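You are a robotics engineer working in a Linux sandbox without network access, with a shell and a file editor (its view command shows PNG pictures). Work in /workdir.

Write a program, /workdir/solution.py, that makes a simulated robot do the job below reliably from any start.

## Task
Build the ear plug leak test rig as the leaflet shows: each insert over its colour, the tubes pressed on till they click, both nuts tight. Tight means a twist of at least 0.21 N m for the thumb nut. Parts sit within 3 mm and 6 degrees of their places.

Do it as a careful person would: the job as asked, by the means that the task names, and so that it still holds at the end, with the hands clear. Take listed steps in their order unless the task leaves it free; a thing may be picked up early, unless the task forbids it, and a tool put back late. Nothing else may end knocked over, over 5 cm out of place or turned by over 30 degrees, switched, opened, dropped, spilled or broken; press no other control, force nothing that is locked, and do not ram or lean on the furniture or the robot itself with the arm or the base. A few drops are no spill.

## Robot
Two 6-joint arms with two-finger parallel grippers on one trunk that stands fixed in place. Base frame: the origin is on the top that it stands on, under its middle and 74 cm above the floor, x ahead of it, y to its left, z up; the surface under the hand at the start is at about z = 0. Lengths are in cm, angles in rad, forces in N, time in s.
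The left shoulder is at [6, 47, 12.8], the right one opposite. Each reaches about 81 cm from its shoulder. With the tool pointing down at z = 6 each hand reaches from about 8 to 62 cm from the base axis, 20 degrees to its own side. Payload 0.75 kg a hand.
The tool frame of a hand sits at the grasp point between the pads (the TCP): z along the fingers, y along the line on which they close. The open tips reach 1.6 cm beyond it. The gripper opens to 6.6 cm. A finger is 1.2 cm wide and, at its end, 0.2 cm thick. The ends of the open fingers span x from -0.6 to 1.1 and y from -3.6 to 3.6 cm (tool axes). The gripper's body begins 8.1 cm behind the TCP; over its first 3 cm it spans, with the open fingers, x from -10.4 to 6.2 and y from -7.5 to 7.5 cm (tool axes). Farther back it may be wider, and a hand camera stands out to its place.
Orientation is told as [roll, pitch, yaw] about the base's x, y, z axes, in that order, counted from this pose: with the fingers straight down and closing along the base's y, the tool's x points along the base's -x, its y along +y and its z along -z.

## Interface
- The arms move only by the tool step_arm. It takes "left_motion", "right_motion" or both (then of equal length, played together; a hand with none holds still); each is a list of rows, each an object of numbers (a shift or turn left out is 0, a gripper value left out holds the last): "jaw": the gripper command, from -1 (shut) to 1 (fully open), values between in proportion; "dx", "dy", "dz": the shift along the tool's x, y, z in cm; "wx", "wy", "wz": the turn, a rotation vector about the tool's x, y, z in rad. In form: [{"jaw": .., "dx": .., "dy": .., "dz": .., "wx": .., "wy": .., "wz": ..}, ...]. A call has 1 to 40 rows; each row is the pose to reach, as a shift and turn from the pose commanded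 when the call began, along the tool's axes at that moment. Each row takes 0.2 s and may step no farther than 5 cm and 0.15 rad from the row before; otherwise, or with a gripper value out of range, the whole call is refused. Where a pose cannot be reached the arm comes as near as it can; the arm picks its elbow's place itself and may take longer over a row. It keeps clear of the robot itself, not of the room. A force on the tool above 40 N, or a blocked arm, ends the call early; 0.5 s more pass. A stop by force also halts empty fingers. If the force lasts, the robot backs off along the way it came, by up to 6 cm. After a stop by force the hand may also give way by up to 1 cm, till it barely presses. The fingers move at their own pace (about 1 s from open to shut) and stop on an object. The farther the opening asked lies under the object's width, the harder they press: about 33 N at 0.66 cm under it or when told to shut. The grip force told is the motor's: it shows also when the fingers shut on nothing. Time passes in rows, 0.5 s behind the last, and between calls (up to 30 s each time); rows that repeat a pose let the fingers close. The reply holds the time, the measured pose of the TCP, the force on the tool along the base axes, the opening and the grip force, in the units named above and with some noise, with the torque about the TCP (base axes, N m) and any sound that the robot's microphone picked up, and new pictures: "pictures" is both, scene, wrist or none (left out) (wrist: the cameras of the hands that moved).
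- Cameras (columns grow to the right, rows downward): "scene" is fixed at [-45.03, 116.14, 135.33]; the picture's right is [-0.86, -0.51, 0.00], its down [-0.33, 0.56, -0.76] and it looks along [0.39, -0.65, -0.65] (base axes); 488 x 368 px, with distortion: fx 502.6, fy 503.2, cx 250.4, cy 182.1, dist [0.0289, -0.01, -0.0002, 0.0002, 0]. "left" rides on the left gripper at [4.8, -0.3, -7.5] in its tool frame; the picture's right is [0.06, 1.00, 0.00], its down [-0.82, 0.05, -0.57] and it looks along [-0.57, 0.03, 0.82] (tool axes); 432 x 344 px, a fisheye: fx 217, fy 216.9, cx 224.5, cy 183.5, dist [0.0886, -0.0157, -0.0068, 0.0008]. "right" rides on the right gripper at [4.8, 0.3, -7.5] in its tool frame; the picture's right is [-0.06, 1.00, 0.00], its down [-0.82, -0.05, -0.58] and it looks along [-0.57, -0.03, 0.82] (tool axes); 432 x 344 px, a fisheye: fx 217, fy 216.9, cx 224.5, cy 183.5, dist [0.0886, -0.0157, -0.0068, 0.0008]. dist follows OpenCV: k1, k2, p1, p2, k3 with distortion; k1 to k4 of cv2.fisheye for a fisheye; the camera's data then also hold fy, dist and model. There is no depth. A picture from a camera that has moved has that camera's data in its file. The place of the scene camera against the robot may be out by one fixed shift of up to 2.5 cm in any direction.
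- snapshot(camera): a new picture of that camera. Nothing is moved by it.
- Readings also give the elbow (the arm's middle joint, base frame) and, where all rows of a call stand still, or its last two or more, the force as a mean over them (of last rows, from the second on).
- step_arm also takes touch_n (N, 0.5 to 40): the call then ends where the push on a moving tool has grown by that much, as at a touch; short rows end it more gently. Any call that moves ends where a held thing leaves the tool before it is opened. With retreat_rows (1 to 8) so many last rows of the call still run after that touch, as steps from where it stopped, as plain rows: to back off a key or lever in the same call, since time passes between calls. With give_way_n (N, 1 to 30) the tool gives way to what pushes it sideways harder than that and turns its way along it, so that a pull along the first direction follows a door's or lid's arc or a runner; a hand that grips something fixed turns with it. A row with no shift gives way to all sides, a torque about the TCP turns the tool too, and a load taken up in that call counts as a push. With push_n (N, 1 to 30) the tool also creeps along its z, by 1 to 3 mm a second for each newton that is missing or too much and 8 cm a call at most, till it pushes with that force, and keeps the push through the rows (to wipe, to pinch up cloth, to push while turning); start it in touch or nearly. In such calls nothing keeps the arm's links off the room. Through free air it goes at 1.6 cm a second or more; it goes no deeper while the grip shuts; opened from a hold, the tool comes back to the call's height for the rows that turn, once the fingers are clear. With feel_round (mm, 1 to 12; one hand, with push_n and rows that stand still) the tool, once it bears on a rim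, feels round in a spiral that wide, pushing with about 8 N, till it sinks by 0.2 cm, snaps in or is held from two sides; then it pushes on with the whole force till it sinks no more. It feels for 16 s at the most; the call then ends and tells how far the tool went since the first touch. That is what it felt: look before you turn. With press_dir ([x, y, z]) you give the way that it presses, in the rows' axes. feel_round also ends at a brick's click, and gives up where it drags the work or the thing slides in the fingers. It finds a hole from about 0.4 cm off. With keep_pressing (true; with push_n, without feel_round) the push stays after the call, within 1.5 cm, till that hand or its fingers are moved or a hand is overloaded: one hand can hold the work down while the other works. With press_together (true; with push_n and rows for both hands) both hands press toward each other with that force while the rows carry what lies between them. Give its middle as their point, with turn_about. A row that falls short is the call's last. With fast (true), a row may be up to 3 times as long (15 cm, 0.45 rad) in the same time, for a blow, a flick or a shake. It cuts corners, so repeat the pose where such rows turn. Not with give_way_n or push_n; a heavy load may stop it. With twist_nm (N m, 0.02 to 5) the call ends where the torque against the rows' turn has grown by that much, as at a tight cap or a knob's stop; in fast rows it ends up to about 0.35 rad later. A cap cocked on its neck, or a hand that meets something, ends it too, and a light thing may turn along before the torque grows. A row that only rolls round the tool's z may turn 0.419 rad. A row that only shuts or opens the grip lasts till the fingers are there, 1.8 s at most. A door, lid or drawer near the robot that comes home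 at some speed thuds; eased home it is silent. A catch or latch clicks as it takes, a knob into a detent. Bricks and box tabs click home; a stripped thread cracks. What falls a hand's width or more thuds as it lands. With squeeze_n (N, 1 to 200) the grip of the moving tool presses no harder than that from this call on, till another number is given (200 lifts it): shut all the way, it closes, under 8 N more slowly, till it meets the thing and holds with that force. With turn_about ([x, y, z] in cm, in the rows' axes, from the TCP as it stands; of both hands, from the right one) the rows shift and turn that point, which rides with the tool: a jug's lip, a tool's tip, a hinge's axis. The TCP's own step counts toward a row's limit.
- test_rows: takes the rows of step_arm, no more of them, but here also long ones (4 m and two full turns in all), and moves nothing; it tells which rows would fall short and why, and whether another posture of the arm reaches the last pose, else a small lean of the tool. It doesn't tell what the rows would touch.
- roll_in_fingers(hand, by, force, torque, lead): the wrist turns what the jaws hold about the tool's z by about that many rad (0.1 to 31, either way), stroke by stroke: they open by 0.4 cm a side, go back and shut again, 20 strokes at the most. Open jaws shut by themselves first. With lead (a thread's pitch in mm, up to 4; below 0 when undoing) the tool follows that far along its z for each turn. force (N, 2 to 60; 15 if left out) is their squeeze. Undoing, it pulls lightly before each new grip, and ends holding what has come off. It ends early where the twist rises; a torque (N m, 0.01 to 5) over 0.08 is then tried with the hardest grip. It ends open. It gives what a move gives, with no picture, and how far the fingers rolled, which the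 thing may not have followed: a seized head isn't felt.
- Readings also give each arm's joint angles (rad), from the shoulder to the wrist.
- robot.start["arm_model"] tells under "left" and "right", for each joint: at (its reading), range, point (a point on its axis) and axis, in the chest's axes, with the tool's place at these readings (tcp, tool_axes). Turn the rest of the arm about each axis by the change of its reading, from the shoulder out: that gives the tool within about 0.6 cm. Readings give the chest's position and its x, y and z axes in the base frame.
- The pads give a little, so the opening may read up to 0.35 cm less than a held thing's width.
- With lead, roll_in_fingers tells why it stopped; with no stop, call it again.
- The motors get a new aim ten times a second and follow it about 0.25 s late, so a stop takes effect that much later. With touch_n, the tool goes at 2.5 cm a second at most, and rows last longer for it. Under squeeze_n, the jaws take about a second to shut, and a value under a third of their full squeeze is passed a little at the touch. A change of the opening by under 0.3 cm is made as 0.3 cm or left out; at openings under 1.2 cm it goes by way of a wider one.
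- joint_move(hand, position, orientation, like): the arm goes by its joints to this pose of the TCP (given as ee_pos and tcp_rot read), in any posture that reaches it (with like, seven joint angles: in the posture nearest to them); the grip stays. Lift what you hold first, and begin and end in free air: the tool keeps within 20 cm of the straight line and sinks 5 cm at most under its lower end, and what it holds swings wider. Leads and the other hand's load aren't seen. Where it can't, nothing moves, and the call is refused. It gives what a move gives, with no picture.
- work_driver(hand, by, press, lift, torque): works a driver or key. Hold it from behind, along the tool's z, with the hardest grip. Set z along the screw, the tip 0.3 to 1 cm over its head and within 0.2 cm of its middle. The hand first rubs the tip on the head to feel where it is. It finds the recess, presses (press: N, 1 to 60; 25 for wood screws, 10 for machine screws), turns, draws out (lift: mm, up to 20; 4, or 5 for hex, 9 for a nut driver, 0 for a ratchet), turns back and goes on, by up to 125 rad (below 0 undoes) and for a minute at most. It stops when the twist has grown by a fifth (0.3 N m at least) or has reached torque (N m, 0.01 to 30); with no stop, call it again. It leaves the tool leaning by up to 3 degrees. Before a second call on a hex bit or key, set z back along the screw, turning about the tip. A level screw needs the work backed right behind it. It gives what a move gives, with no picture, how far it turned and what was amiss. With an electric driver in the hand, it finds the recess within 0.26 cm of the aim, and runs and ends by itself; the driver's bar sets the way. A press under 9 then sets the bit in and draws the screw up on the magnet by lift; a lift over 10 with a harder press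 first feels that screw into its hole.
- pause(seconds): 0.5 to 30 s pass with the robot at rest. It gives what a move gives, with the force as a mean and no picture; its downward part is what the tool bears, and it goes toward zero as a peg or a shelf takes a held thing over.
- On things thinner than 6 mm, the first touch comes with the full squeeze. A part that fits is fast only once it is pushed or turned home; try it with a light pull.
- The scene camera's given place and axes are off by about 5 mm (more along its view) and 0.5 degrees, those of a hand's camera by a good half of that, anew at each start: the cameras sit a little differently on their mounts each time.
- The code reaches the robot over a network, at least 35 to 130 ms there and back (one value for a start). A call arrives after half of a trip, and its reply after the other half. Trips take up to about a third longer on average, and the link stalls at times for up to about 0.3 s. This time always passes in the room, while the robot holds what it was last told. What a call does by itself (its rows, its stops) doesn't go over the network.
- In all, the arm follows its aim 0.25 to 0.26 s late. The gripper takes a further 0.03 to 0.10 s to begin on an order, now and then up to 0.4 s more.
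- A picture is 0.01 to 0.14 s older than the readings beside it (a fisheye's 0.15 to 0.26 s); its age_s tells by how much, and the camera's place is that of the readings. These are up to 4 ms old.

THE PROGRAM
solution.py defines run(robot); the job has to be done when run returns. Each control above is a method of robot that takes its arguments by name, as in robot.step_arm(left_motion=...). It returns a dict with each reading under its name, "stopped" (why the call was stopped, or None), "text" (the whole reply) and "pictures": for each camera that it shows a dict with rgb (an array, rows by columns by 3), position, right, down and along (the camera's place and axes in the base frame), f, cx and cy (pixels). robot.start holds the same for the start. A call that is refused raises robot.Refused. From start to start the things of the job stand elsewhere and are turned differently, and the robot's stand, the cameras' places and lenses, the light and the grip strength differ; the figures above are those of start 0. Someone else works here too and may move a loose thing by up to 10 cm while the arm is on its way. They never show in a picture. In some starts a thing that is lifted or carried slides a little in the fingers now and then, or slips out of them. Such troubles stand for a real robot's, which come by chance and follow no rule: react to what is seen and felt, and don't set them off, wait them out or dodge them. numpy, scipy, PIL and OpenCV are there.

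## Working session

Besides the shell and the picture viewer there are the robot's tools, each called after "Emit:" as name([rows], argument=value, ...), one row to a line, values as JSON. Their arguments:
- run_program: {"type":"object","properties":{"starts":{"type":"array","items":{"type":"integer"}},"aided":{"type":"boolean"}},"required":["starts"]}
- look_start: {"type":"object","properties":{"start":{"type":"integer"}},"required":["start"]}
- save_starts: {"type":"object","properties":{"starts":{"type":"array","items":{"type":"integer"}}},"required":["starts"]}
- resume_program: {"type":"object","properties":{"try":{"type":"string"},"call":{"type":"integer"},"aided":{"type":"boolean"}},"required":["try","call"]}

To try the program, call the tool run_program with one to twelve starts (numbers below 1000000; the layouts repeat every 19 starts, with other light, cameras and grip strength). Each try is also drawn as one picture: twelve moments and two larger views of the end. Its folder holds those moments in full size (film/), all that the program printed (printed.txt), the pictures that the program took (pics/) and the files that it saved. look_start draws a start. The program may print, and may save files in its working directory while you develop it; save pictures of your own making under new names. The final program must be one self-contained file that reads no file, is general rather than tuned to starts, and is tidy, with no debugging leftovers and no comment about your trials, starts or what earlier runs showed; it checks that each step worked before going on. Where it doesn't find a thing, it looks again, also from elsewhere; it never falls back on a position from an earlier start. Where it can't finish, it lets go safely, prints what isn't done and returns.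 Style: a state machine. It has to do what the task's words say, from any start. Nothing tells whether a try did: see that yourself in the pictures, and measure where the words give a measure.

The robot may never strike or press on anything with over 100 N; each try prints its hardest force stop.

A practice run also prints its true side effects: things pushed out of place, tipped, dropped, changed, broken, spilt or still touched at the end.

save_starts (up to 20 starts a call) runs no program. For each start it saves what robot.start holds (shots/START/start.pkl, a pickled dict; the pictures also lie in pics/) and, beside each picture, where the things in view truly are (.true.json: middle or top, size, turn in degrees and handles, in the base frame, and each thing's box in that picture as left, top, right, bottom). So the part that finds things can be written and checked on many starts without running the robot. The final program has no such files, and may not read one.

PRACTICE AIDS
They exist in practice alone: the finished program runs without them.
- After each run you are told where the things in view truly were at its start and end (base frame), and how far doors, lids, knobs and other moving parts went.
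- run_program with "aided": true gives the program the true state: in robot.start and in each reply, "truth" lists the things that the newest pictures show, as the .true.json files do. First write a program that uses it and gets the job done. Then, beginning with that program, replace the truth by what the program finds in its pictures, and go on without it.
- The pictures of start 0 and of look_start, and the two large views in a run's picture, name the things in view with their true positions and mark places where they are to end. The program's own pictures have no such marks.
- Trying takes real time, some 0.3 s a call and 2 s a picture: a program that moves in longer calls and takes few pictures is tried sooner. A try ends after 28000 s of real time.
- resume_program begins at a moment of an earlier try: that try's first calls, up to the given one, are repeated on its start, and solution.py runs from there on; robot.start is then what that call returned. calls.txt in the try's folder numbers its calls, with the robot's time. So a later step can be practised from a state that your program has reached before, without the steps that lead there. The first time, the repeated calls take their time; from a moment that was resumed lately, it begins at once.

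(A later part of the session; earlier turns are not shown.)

```bash
cd /workdir && cat src/70_planning.py
```

```text
# ---------------------------------------------------------------------------------- planning

WIDTH = {"tray": 4.4, "deck": 5.0, "bar": 4.0, "insert": 3.8, "tube": 3.2, "nut": 2.9}
FREE_AIR = 1.5  # the clearance that fast moves keep
LIFT = 5.5      # how high a part is lifted off the table
UNSEEN = 3.5    # the height of what may lie on the table unnoticed


def grip_at(x, z, tilt, back=0.0):
    """The tool in a part's frame, closing along its y, with a point back from the fingertips at (x, z)."""
    return shift(x=x, z=z) @ turn(y=tilt) @ DOWN @ shift(*(0, 0, back) - FINGERTIP)


def make_grips():
    """The ways to hold each part, with a cost for each."""
    grips = {}
    for kind, tips in (("tray", 1.0), ("deck", 0.15), ("bar", 0.15)):
        grips[kind] = [(abs(tilt) + 0.25 * abs(x), grip_at(x, tips + 0.55 * abs(np.sin(tilt)), tilt))
                       for tilt in np.radians([-40, -30, -20, -14, -7, 0, 10, 20, 30]) for x in (-1.5, -0.75, 0, 0.75, 1.5)]
    grips["insert"] = [(1.5 * abs(tilt), grip_at(0, 1.9 + 0.3 * abs(tilt), tilt, 0.55))
                       for tilt in np.radians([-40, -25, -12, 0, 12, 25, 40])]
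    grips["tube"] = [(0.5 * abs(tilt), grip_at(0, height, tilt, 1.15 if abs(tilt) > 1.2 else 1.25))
                     for tilt, height in zip(np.radians([-58, -45, -33, 33, 45, 58]), [5, 5.5, 6, 6, 5.5, 5])]
    grips["tube"] += [(1 + 0.1 * abs(height - 4), grip_at(0, height, tilt, 1.15))
                      for tilt in np.radians([-90, -79, -68, 68, 79, 90]) for height in (1.8, 4.0, 6.2)]
    grips["nut"] = [(0.0, shift(z=0.4 + FINGERTIP[2]) @ DOWN)]
    grips["nut"] += [(1 + abs(tilt), grip_at(0, 0.75 + 0.4 * abs(tilt), tilt, 0.55)) for tilt in (-0.6, -0.3, 0.3, 0.6)]
    return grips


def open_for(kind):
    return min(WIDTH[kind] + 1.6, FULL_OPENING)


GRIPS = make_grips()
ON_NUT = GRIPS["nut"][:1]
ON_RIM = [(6 * abs(tilt), grip_at(-0.45 * np.sign(tilt), 8.0 + 0.55 * abs(np.sin(tilt)), tilt))
          for tilt in np.radians([0, -8, 8, -16, 16, -24, 24])]
ROUND = [turn(z=angle) for angle in np.arange(24) * np.pi / 12]
SYMMETRIES = {"tray": ROUND[::12], "deck": ROUND[::12], "bar": ROUND[::12], "insert": ROUND, "nut": ROUND,
              "tube": ROUND + [shift(z=8.0) @ turn(y=np.pi) @ spin for spin in ROUND]}
# What belongs to the robot and stands on the table: the trunk and the feet of the arms.
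FIXTURES = [(Shape().rod(0, 4.9, 0, 8.0).rod(-1.5, 4.5, 8.0, 60.0), np.eye(4))]
FIXTURES += [(Shape().rod(0, 11.0, 0, 6.0).rod(0, 7.0, 6.0, 17.0), shift(6.0, y)) for y in (-47.0, 47.0)]


@dataclass
class Station:
    """A place where the tool takes or leaves a part, and the upright way to it from free air."""
    arm: Arm
    grip: np.ndarray      # the tool in the part's frame
    symmetry: np.ndarray  # the turn of the part's frame that the grip is counted in
    height: float
    top: np.ndarray       # the joints at the top of the way
    cost: float

    def tool(self, pose):
        return pose @ self.symmetry @ self.grip


class Space:
    """The distance to the nearest obstacle on a grid, and ways for the arms through it."""

    LOW, HIGH, STEP, CAP = np.array([-24.0, -62.0, -1.0]), np.array([68.0, 62.0, 62.0]), 0.5, 7.0

    def __init__(self, bodies):
        self.field = np.full(np.rint((self.HIGH - self.LOW) / self.STEP).astype(int), self.CAP, np.float32)
        for shape, pose in FIXTURES + [(body.shape, body.pose) for body in bodies]:
            extent = apply(pose, shape.skin)
            first = np.maximum((extent.min(0) - self.CAP - 2 - self.LOW) / self.STEP, 0).astype(int)
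            last = np.minimum((extent.max(0) + self.CAP + 2 - self.LOW) / self.STEP, self.field.shape).astype(int)
            window = tuple(slice(a, max(a, b)) for a, b in zip(first, last))
            cells = np.moveaxis(np.mgrid[window], 0, -1)
            gaps = shape.distance(apply(inv(pose), self.LOW + self.STEP * cells.reshape(-1, 3)))
            self.field[window] = np.minimum(self.field[window], gaps.reshape(cells.shape[:3]))

    def gap(self, points):
        index = np.moveaxis((points - self.LOW) / self.STEP, -1, 0)
        return np.minimum(map_coordinates(self.field, index, order=1, mode="nearest"),
                          np.minimum(self.HIGH[0] - points[..., 0], self.HIGH[1] - abs(points[..., 1])))

    def clearance(self, arm, joints, opening, load=None, over_table=True):
        """The least gap round the hand, the forearm, the elbow and a load (points in the tool's frame)."""
        links = arm.true_links(joints)
        hand, tips = apply(links[-1], HAND_SKIN), apply(links[-1], fingers(opening).reshape(-1, 3))
        forearm = np.linspace(links[2, :3, 3], links[3, :3, 3], 8)
        low = np.vstack([hand, tips] + ([] if load is None else [apply(links[-1], load)]))
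        table = low[:, 2].min() - UNSEEN if over_table else hand[:, 2].min()
        wall = self.HIGH[1] - abs(apply(links[1], UPPER_ARM * (0, 0, 1))[1]) - 8.0
        return min(self.gap(low).min(), np.minimum(self.gap(forearm), forearm[:, 2]).min() - 3.2, table, wall)

    def way_out(self, points):
        """A small level shift that frees a part from what it lies against."""
        shifts = np.vstack([np.zeros(3), ring(0.7, 12), ring(1.4, 12)])
        gaps = self.gap(points + shifts[:, None]).min(1)
        return shifts[np.argmax(np.minimum(gaps, 1.2) - 0.2 * norm(shifts))]

    def station(self, arm, kind, pose, grip, symmetry, rise, least=0.3):
        """The station for this grip on a part at the pose, or None. The part has to rise by rise at least."""
        tool = pose @ symmetry @ grip
        opening = open_for(kind)
        if tool[2, 2] > -0.45 or abs(tool[2, 1]) > 0.1 or apply(tool, fingers(opening))[..., 2].min() < 0.1:
            return None
        load, tightest, strain = apply(inv(symmetry @ grip), SHAPES[kind].skin), self.CAP, 0
        for height in np.r_[0, np.arange(1.0, rise, 1.5), np.arange(rise, 24, 1.5)]:
            joints = arm.joints_for(shift(z=height) @ tool)
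            if joints is None:
                return None
            tightest = min(tightest, self.clearance(arm, joints, opening, over_table=False))
            if tightest < least:
                return None
            strain = max(strain, 0.75 - joints[2], 0.5 - joints[4], (abs(joints[[3, 5]]) - (1.3, 2.5)).max())
            if height >= rise and self.clearance(arm, joints, opening, load) >= FREE_AIR:
                cost = 1.0 / min(tightest, 2.5) + 2 * strain + 0.02 * height + 0.1 * abs(joints[5]) + 0.1 * abs(joints[3])
                return Station(arm, grip, symmetry, height, joints, cost)
        return None

    def best_station(self, arm, kind, pose, grip, rise):
        stations = (self.station(arm, kind, pose, grip, symmetry, rise) for symmetry in SYMMETRIES[kind])
        return min(filter(None, stations), key=lambda station: station.cost, default=None)

    def stations(self, arms, kind, pose, rise, grips):
        """The best station for each arm and grip that has one."""
        found = {}
        for arm, (cost, grip) in itertools.product(arms, grips):
            station = self.best_station(arm, kind, pose, grip, rise)
            if station:
                station.cost += cost / 2
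                found[arm, id(grip)] = station
        return found

    @staticmethod
    def direct(picks, drops):
        """The cheapest pair of stations with the same arm and grip: (cost, pick, drop)."""
        pairs = [(pick.cost + drops[key].cost, pick, drops[key]) for key, pick in picks.items() if key in drops]
        return min(pairs, key=lambda pair: pair[0], default=(np.inf, None, None))

    def relay(self, kind, picks, drops):
        """A spot on the table from which the part can go on to the rig: (pick, drop at the spot, its pose there)."""
        if not picks or not drops:
            raise Setback("no grip reaches the part" if drops else "no grip reaches its place")
        rest, length, width = RESTING[kind]
        ends = [sorted(stations.values(), key=lambda station: station.cost)[:4] for stations in (picks, drops)]
        spots = []
        for x, y, yaw in itertools.product(range(8, 46, 2), range(-30, 31, 2), np.arange(1 if length == width else 8) * np.pi / 8):
            pose = shift(x, y) @ turn(z=yaw) @ rest
            room = self.gap(apply(pose, SHAPES[kind].skin[::3])).min()
            strain = sum(min(max(norm(station.arm.shoulder[:2] - (x, y)) - 42, 0) for station in end) for end in ends)
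            if room > 1.2:
                spots.append((12 / min(room, 6) + 0.2 * strain + 0.02 * abs(x - 20), pose))
        best = (np.inf,)
        for tried, (_, pose) in enumerate(sorted(spots, key=lambda spot: spot[0])[:150]):
            legs = [min(((station.cost + other.cost, station, other) for station in end
                         if (other := self.best_station(station.arm, kind, pose, station.grip, LIFT))),
                        key=lambda leg: leg[0], default=None) for end in ends]
            if all(legs) and legs[0][0] + legs[1][0] < best[0]:
                best = (legs[0][0] + legs[1][0], legs[0][1], legs[0][2], pose)
            if tried > 12 and best[0] < np.inf:
                break
        if best[0] == np.inf:
            raise Setback("there is no spot to pass the part on")
        return best[1:]

    def headroom(self, arm, opening, load):
        """How far the hand has to rise to be in free air, as far as it can."""
        tool, reached = arm.tool(arm.joints), 0.0
        for height in np.arange(0, 24.0):
            joints = arm.joints_for(shift(z=height) @ tool, margin=0)
            if joints is None:
                break
            reached = height
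            if self.clearance(arm, joints, opening, load) >= FREE_AIR:
                break
        return reached

    def lookouts(self, arm, target, opening, load=None):
        """Joints from which the camera has the target in sight, from different sides, the easiest first."""
        found = []
        for yaw in np.arange(12) * np.pi / 6:
            for height, pitch in ((15, -0.25), (21, -0.25), (15, 0.15), (21, 0.15), (27, -0.1), (24, 0.4)):
                tool = pointing_down((0, 0, 0), yaw, pitch)
                camera = tool @ arm.mount()
                eye = target - camera[:3, 2] * (height + 7 - target[2]) / -camera[2, 2]
                joints = arm.joints_for(shift(*eye - camera[:3, 3]) @ tool, margin=0.15)
                if (joints is not None and self.gap(np.linspace(target, eye, 16)[4:]).min() > 0.5
                        and self.clearance(arm, joints, opening, load) > FREE_AIR + 1):
                    found.append((0.1 * height + abs(joints - arm.joints) @ (1, 1, 1, 0.5, 0.5, 0.3), joints))
                    break
        return sorted(found, key=lambda lookout: lookout[0])

    def passable(self, arm, start, goal, opening, load, margin):
        reach = abs(goal - start) @ (60, 60, 50, 25, 27, 13) + 1e-6
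        share = 0.0
        while share < 1:
            spare = self.clearance(arm, start + share * (goal - start), opening, load) - margin
            if spare < 0:
                return False
            share += (1.5 * spare + 1.0) / reach
        return True

    def route(self, arm, start, goal, opening, load=None):
        """Joint waypoints from start to goal, by a road map whose legs are checked as they are needed."""
        ends = [min(FREE_AIR - 0.2, 0.8 * self.clearance(arm, joints, opening, load) - 0.1) for joints in (start, goal)]
        nodes, rng, checked = [start, goal], np.random.default_rng(0), {}
        for size in (2, 30, 90):
            for _ in range(40 * size):
                if len(nodes) >= size:
                    break
                share = rng.choice([0, 1, rng.random()])
                near = arm.tool(start + share * (goal - start) + rng.normal(size=6) * 0.004 * size * rng.random())
                offset = rng.normal(size=3) * (0.2 * size * rng.random(), 0.2 * size * rng.random(), 0)
                joints = arm.joints_for(shift(*offset + (0, 0, rng.uniform(0, max(28 - near[2, 3], 3)))) @ near)
                if joints is not None and self.clearance(arm, joints, opening, load) > FREE_AIR + 0.5:
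                    nodes.append(joints)
            scaled = np.array(nodes) * (45, 45, 35, 15, 15, 6)
            lengths = norm(scaled[:, None] - scaled) + 3.0
            while True:
                for leg, free in checked.items():
                    lengths[leg] = lengths[leg[::-1]] = lengths[leg] if free else np.inf
                before = dijkstra(lengths, indices=1, return_predecessors=True)[1]
                if before[0] < 0:
                    break
                way = [0]
                while way[-1] != 1:
                    way.append(before[way[-1]])
                for a, b in zip(way, way[1:]):
                    if (a, b) not in checked:
                        margin = min([FREE_AIR] + [ends[k] for k in (a, b) if k < 2])
                        checked[a, b] = self.passable(arm, nodes[a], nodes[b], opening, load, margin)
                    if not checked[a, b]:
                        break
                else:
                    return [nodes[k] for k in way[1:]]
        raise Setback("there is no free way for the arm")
```

```bash
cd /workdir && cat src/10_geometry.py src/20_shapes.py src/30_kinematics.py
```

```text
"""Builds the ear plug leak test rig: tray, deck, inserts, tubes, clamp bar, thumb nuts.

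The hand cameras fit outline models of the parts; the same fits calibrate both arms. Every part
goes through one state machine: find, plan, grasp, carry, seat, release, check.
Lengths are in cm, angles in rad, forces in N. Poses are 4 x 4 matrices in the base frame.
"""
import copy
import itertools
import re
from dataclasses import dataclass, field
from typing import NamedTuple

import cv2
import numpy as np
from scipy.ndimage import map_coordinates
from scipy.sparse.csgraph import dijkstra
from scipy.spatial.transform import Rotation


# ---------------------------------------------------------------------------------- geometry

def rot(vector):
    return cv2.Rodrigues(np.asarray(vector, float))[0]


def frame(rotation, position=(0, 0, 0)):
    pose = np.eye(4)
    pose[:3, :3], pose[:3, 3] = rotation, position
    return pose


def shift(x=0.0, y=0.0, z=0.0):
    return frame(np.eye(3), (x, y, z))


def turn(x=0.0, y=0.0, z=0.0):
    return frame(rot((x, y, z)))


def inv(pose):
    return frame(pose[:3, :3].T, -pose[:3, :3].T @ pose[:3, 3])


def apply(pose, points):
    return points @ pose[:3, :3].T + pose[:3, 3]


def twist(six):
    """The pose for a rotation vector followed by a position."""
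    return frame(rot(six[:3]), six[3:])


def untwist(pose):
    return np.r_[Rotation.from_matrix(pose[:3, :3]).as_rotvec(), pose[:3, 3]]


def adjoint(pose):
    """Carries small twists from the frame of a pose to the frame that it is given in."""
    x, y, z = pose[:3, 3]
    out = np.zeros((6, 6))
    out[:3, :3] = out[3:, 3:] = pose[:3, :3]
    out[3:, :3] = np.array([[0, -z, y], [z, 0, -x], [-y, x, 0]]) @ pose[:3, :3]
    return out


def norm(vectors):
    return np.linalg.norm(vectors, axis=-1)


def unit(vectors):
    return vectors / (norm(vectors)[..., None] + 1e-12)


def spread(low, high, step):
    return np.linspace(low, high, int(np.ceil((high - low) / step)) + 1)


def box_skin(low, high, step):
    """Points on the faces of a box."""
    grid = np.stack(np.meshgrid(*[spread(a, b, step) for a, b in zip(low, high)]), -1).reshape(-1, 3)
    return grid[(np.isclose(grid, low) | np.isclose(grid, high)).any(1)]


def ring(radius, count):
    angle = np.arange(count) * 2 * np.pi / count
    return radius * np.c_[np.cos(angle), np.sin(angle), 0 * angle]


DOWN = turn(y=np.pi)


def pointing_down(position, yaw=0.0, pitch=0.0):
    """A tool pose. At yaw 0 the camera looks along x; a pitch swings the fingers that way too."""
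    return shift(*position) @ turn(z=yaw) @ turn(y=-pitch) @ DOWN


# ------------------------------------------------------------------------------------ shapes

class Shape:
    """Boxes and upright rods that fill a thing, and the edges that a camera sees of it."""

    def __init__(self):
        self.boxes, self.rods = [], []
        self.points, self.tangents = np.zeros((0, 3)), np.zeros((0, 3))
        self.printed = np.zeros(0, bool)  # a thin dark line, not the border between two faces
        self.skin = np.zeros((0, 3))

    def edge(self, points, tangents, printed=False):
        self.points = np.vstack([self.points, points])
        self.printed = np.r_[self.printed, np.full(len(points), printed)]
        self.tangents = np.vstack([self.tangents, np.broadcast_to(tangents, points.shape)])
        return self

    def rectangle(self, x, y, half_x, half_y, z):
        for side in (-1, 1):
            along, across = spread(0.3 - half_x, half_x - 0.3, 0.8), spread(0.3 - half_y, half_y - 0.3, 0.6)
            self.edge(np.outer(along, [1, 0, 0]) + [x, y + side * half_y, z], [1, 0, 0])
            self.edge(np.outer(across, [0, 1, 0]) + [x + side * half_x, y, z], [0, 1, 0])
        return self

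    def circle(self, x, radius, z, printed=False):
        spokes = ring(1, int(10 + (7 if printed else 14) * radius))
        return self.edge(radius * spokes + [x, 0, z], np.cross([0, 0, 1], spokes), printed)

    def box(self, half_x, half_y, top):
        low, high = np.array([-half_x, -half_y, 0]), np.array([half_x, half_y, top])
        self.boxes.append((low, high))
        self.skin = np.vstack([self.skin, box_skin(low, high, 1.0)])
        return self.rectangle(0, 0, half_x, half_y, 0).rectangle(0, 0, half_x, half_y, top)

    def rod(self, x, radius, bottom, top, rims=(0, 1)):
        self.rods.append((x, radius, bottom, top))
        self.skin = np.vstack([self.skin] + [ring(radius, 12) + [x, 0, z] for z in spread(bottom, top, 1.0)])
        for end in rims:
            self.circle(x, radius, (bottom, top)[end])
        return self

    def topped_with(self, plate, z):
        """A copy with a plate lying on it at this height."""
        both, lift = copy.deepcopy(self), (0, 0, z)
        both.boxes += [(low + lift, high + lift) for low, high in plate.boxes]
        both.skin = np.vstack([self.skin, plate.skin + lift])
        return both.edge(plate.points + lift, plate.tangents)

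    def outline(self, eye):
        """Edge points and their directions, with the flanks of the rods as seen from the eye."""
        points = [self.points]
        for x, radius, bottom, top in self.rods:
            bearing = np.arctan2(eye[1], eye[0] - x)
            opening = np.arccos(radius / max(np.hypot(eye[0] - x, eye[1]), radius))
            heights = np.outer(spread(bottom + 0.2, top - 0.2, 0.6), [0, 0, 1])
            for angle in (bearing - opening, bearing + opening):
                points.append(heights + [x + radius * np.cos(angle), radius * np.sin(angle), 0])
        points = np.vstack(points)
        flanks = len(points) - len(self.points)
        return points, np.vstack([self.tangents, np.tile([0, 0, 1], (flanks, 1))]), np.pad(self.printed, (0, flanks))

    def hides(self, eye, points, grow=-0.04):
        """Which of the points the thing covers, seen from the eye."""
        rays = points - eye
        rays = np.where(abs(rays) < 1e-9, 1e-9, rays)
        hidden = np.zeros(len(points), bool)
        for low, high in self.boxes:
            a, b = (low - grow - eye) / rays, (high + grow - eye) / rays
            hidden |= np.maximum(np.minimum(a, b).max(1), 0) < np.minimum(np.maximum(a, b).min(1), 1)
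        for x, radius, bottom, top in self.rods:
            origin, square = eye[:2] - [x, 0], (rays[:, :2] ** 2).sum(1)
            middle = -rays[:, :2] @ origin / square
            half = np.sqrt(np.maximum(middle ** 2 - (origin @ origin - (radius + grow) ** 2) / square, 0))
            a, b = (bottom - grow - eye[2]) / rays[:, 2], (top + grow - eye[2]) / rays[:, 2]
            enter, leave = np.maximum(middle - half, np.minimum(a, b)), np.minimum(middle + half, np.maximum(a, b))
            hidden |= np.maximum(enter, 0) < np.minimum(leave, 1)
        return hidden

    def distance(self, points):
        """Signed distance of each point from the thing."""
        excess = [abs(points - (low + high) / 2) - (high - low) / 2 for low, high in self.boxes]
        excess += [np.c_[np.hypot(points[:, 0] - x, points[:, 1]) - radius,
                         abs(points[:, 2] - (bottom + top) / 2) - (top - bottom) / 2]
                   for x, radius, bottom, top in self.rods]
        return np.min([norm(np.maximum(e, 0)) + np.minimum(e.max(1), 0) for e in excess], axis=0)


POSTS = (-9.8, 9.8)
POST_TOP, THREAD_END = 19.0, 16.6
NUT_START, NUT_END, LEAD = 17.75, 17.0, 0.125 / (2 * np.pi)  # where the thread takes the nut, the bar's top, cm per rad
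LABELS = {"blue": -5.2, "orange": 0.0, "green": 5.2}
LABEL_Y, BASE_TOP = -3.94, 1.6


def make_shapes():
    """Each part's frame lies in the middle of its underside, with x along its long side."""
    base = Shape().box(11.76, 4.94, 1.54)
    tray = Shape().box(7.8, 2.2, 2.6)
    deck = Shape().box(11.2, 2.5, 1.0)
    bar = Shape().box(11.2, 2.0, 1.2)
    for x in LABELS.values():
        base.rectangle(x, LABEL_Y, 2.17, 0.88, BASE_TOP)
        deck.circle(x, 1.26, 1.0)
        bar.circle(x, 0.92, 1.2)
    for x in POSTS:
        base.rod(x, 0.88, BASE_TOP, 5.6).rod(x, 0.39, 5.6, POST_TOP, rims=())
        deck.circle(x, 0.42, 1.0)
        bar.circle(x, 0.41, 1.2)
    for x, half in ((-5.09, 2.39), (0, 2.44), (5.09, 2.39)):
        tray.rectangle(x, 0, half, 1.88, 2.6)
    insert = Shape().rod(0, 1.11, 0, 1.0, rims=(0,)).rod(0, 1.905, 1.0, 2.2).rod(0, 1.215, 2.2, 3.21, rims=(1,))
    insert.circle(0, 1.225, 2.64).circle(0, 1.225, 2.82).circle(0, 0.78, 3.39).rod(0, 0.28, 3.39, 4.4, rims=())
    tube = Shape().rod(0, 1.59, 0, 8.0).circle(0, 1.25, 0).circle(0, 1.25, 8.0)
    for z in range(2, 7):
        tube.circle(0, 1.57, z, printed=True)
    nut = Shape().rod(0, 1.41, 0.2, 1.5, rims=(1,)).rod(0, 1.47, 0.4, 1.2, rims=(0,)).circle(0, 0.44, 1.5)
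    leaflet = Shape().rectangle(0, 14.1, 21.0, 14.1, 0)
    leaflet.boxes.append((np.array([-21.0, 0, -6.0]), np.array([21.0, 28.2, 0])))
    leaflet.skin = box_skin((-19, 2, -0.1), (19, 26, 0), 3.0)
    return {"base": base, "tray": tray, "deck": deck, "insert": insert, "tube": tube, "bar": bar, "nut": nut,
            "leaflet": leaflet}


SHAPES = make_shapes()

FINGERTIP = np.array([0.15, 0.0, 1.7])  # the middle of the fingers' ends, in the tool's frame
# Cross sections of a finger along the tool's z: z, x from, x to, y from, y to (y from the pad).
FINGER = np.array([[1.7, -0.4, 0.7, 0.0, 0.22], [0.0, -0.95, 1.1, 0.12, 0.87], [-2.0, -1.5, 1.62, 0.25, 1.52],
                   [-4.0, -2.15, 2.1, 0.4, 2.2], [-5.3, -2.55, 2.9, 0.45, 2.65], [-6.4, -2.1, 2.1, 0.5, 2.6],
                   [-8.1, -1.9, 2.0, 0.5, 2.65]])
# The rest of the hand: rail, motor, bracket and its box, camera, wrist.
HAND_BOXES = [((-3.6, -7.5, -10.6), (2.7, 7.5, -8.1)), ((-4.0, -3.2, -13.6), (2.0, 3.2, -10.6)),
              ((-7.0, -2.0, -13.5), (-4.0, 2.0, -10.8)), ((-11.2, -2.7, -13.5), (-7.0, 2.7, -9.6)),
              ((2.7, -1.0, -9.2), (6.2, 1.0, -6.9)), ((-3.6, -3.6, -22.0), (3.6, 3.6, -13.6))]
HAND_SKIN = np.vstack([box_skin(low, high, 1.3) for low, high in HAND_BOXES])


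def finger_sections():
    """Points round each cross section of one finger, from the tip back."""
    sections = []
    for z in spread(FINGER[-1, 0], FINGER[0, 0], 0.7)[::-1]:
        x0, x1, y0, y1 = (np.interp(-z, -FINGER[:, 0], FINGER[:, k]) for k in range(1, 5))
        sections.append([(x, y, z) for x in np.linspace(x0, x1, 5) for y in (y0, y1)])
    return np.array(sections)


FINGER_SECTIONS = finger_sections()


def fingers(opening):
    """The sections of both fingers in the tool's frame."""
    one = FINGER_SECTIONS + [0, opening / 2, 0]
    return np.array([one, one * [1, -1, 1]])


# -------------------------------------------------------------------------------- kinematics

UPPER_ARM, FOREARM, HAND_LENGTH = np.array([5.96, 0.0, 30.0]), 30.0, 19.97
JOINT_LOW = np.array([-3.05, -1.81, 0.035, -3.05, 0.12, -3.05])
JOINT_HIGH = np.array([3.05, 1.22, 3.1, 3.05, 2.199, 3.05])
# Expected size of the errors: six joint offsets, the camera's mount, the shoulder's place.
CALIBRATION_SIGMA = np.array([0.02, 0.012, 0.012, 0.05, 0.04, 0.04,
                              0.006, 0.006, 0.006, 0.3, 0.3, 0.45,
                              0.002, 0.002, 0.002, 0.5, 0.3, 0.3])


class Kinematics:
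    """One arm: where its readings say it is, and where it truly is after calibration."""

    def __init__(self, name):
        self.name = name
        self.side = 1 if name == "left" else -1
        self.shoulder = np.array([6.0, 47.0 * self.side, 12.8])
        self.errors = np.zeros(18)
        self.mounts = []  # the camera's place on the tool, as each picture gave it
        self.mount_doubt = 22  # pixels by which the fingers may show off their place

    def read_joints(self, reply):
        attitude = Rotation.from_euler("xyz", reply[self.name + "_tcp_rot"]).as_matrix()
        pose = frame(attitude, reply[self.name + "_ee_pos"] - self.shoulder) @ DOWN
        joints = self.nominal_joints(pose)
        told = np.delete(reply[self.name + "_joint angles"], 2)
        return told if joints is None or abs(joints - told).max() > 0.01 else (joints + told) / 2

    def links(self, joints):
        """The frame behind each joint and then the tool's, from the shoulder."""
        hand = -self.side
        steps = [turn(z=hand * joints[0]), turn(y=joints[1]), frame(rot((0, joints[2], 0)), UPPER_ARM),
                 frame(rot((0, 0, hand * joints[3])), (0, 0, FOREARM)), turn(y=joints[4]),
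                 turn(z=hand * joints[5]), shift(z=HAND_LENGTH)]
        return list(itertools.accumulate(steps, np.matmul))

    def nominal_tool(self, joints):
        return shift(*self.shoulder) @ self.links(joints)[-1]

    def nominal_joints(self, pose):
        """Joint angles for a pose that is given from the shoulder, or None out of reach."""
        upper, bend = norm(UPPER_ARM), np.arctan2(UPPER_ARM[0], UPPER_ARM[2])
        wrist = pose[:3, 3] - HAND_LENGTH * pose[:3, 2]
        cosine = (wrist @ wrist - upper ** 2 - FOREARM ** 2) / (2 * upper * FOREARM)
        if abs(cosine) > 1:
            return None
        elbow, bearing = np.arccos(cosine), np.arctan2(wrist[1], wrist[0])
        lean = np.arctan2(np.hypot(*wrist[:2]), wrist[2]) - np.arctan2(FOREARM * np.sin(elbow), upper + FOREARM * cosine)
        rest = (rot((0, 0, bearing)) @ rot((0, lean + elbow, 0))).T @ pose[:3, :3]
        hand = -self.side
        return np.array([hand * bearing, lean - bend, elbow + bend, hand * np.arctan2(rest[1, 2], rest[0, 2]),
                         np.arccos(np.clip(rest[2, 2], -1, 1)), hand * np.arctan2(rest[2, 1], -rest[2, 0])])

    def root(self):
        return shift(*self.shoulder) @ twist(self.errors[12:])

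    def mount(self):
        return twist(np.mean(self.mounts, axis=0)) @ twist(self.errors[6:12])

    def true_links(self, joints):
        return self.root() @ np.array(self.links(joints + self.errors[:6]))

    def tool(self, joints):
        return self.true_links(joints)[-1]

    def joints_for(self, pose, margin=0.05):
        """The readings at which the tool is truly at the pose, or None."""
        joints = self.nominal_joints(inv(self.root()) @ pose)
        if joints is None:
            return None
        joints = joints - self.errors[:6]
        inside = np.all(joints > JOINT_LOW + margin) and np.all(joints < JOINT_HIGH - margin)
        return joints if inside and joints[2] > 0.3 + margin else None

    def jacobian(self, links):
        """The hand's twist in the base frame for a turn of each joint."""
        about = np.array([2, 1, 1, 2, 1, 2])
        axes = links[np.arange(6), :3, about] * np.where(about == 2, -self.side, 1)[:, None]
        return np.c_[axes, np.cross(links[:6, :3, 3], axes)].T

    def camera(self, joints, mount):
        """The camera's pose, and its twist in the base frame for each calibration value."""
        links = self.true_links(joints)
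        pose = links[-1] @ mount @ twist(self.errors[6:12])
        return pose, np.hstack([self.jacobian(links), adjoint(pose), adjoint(self.root())])
```

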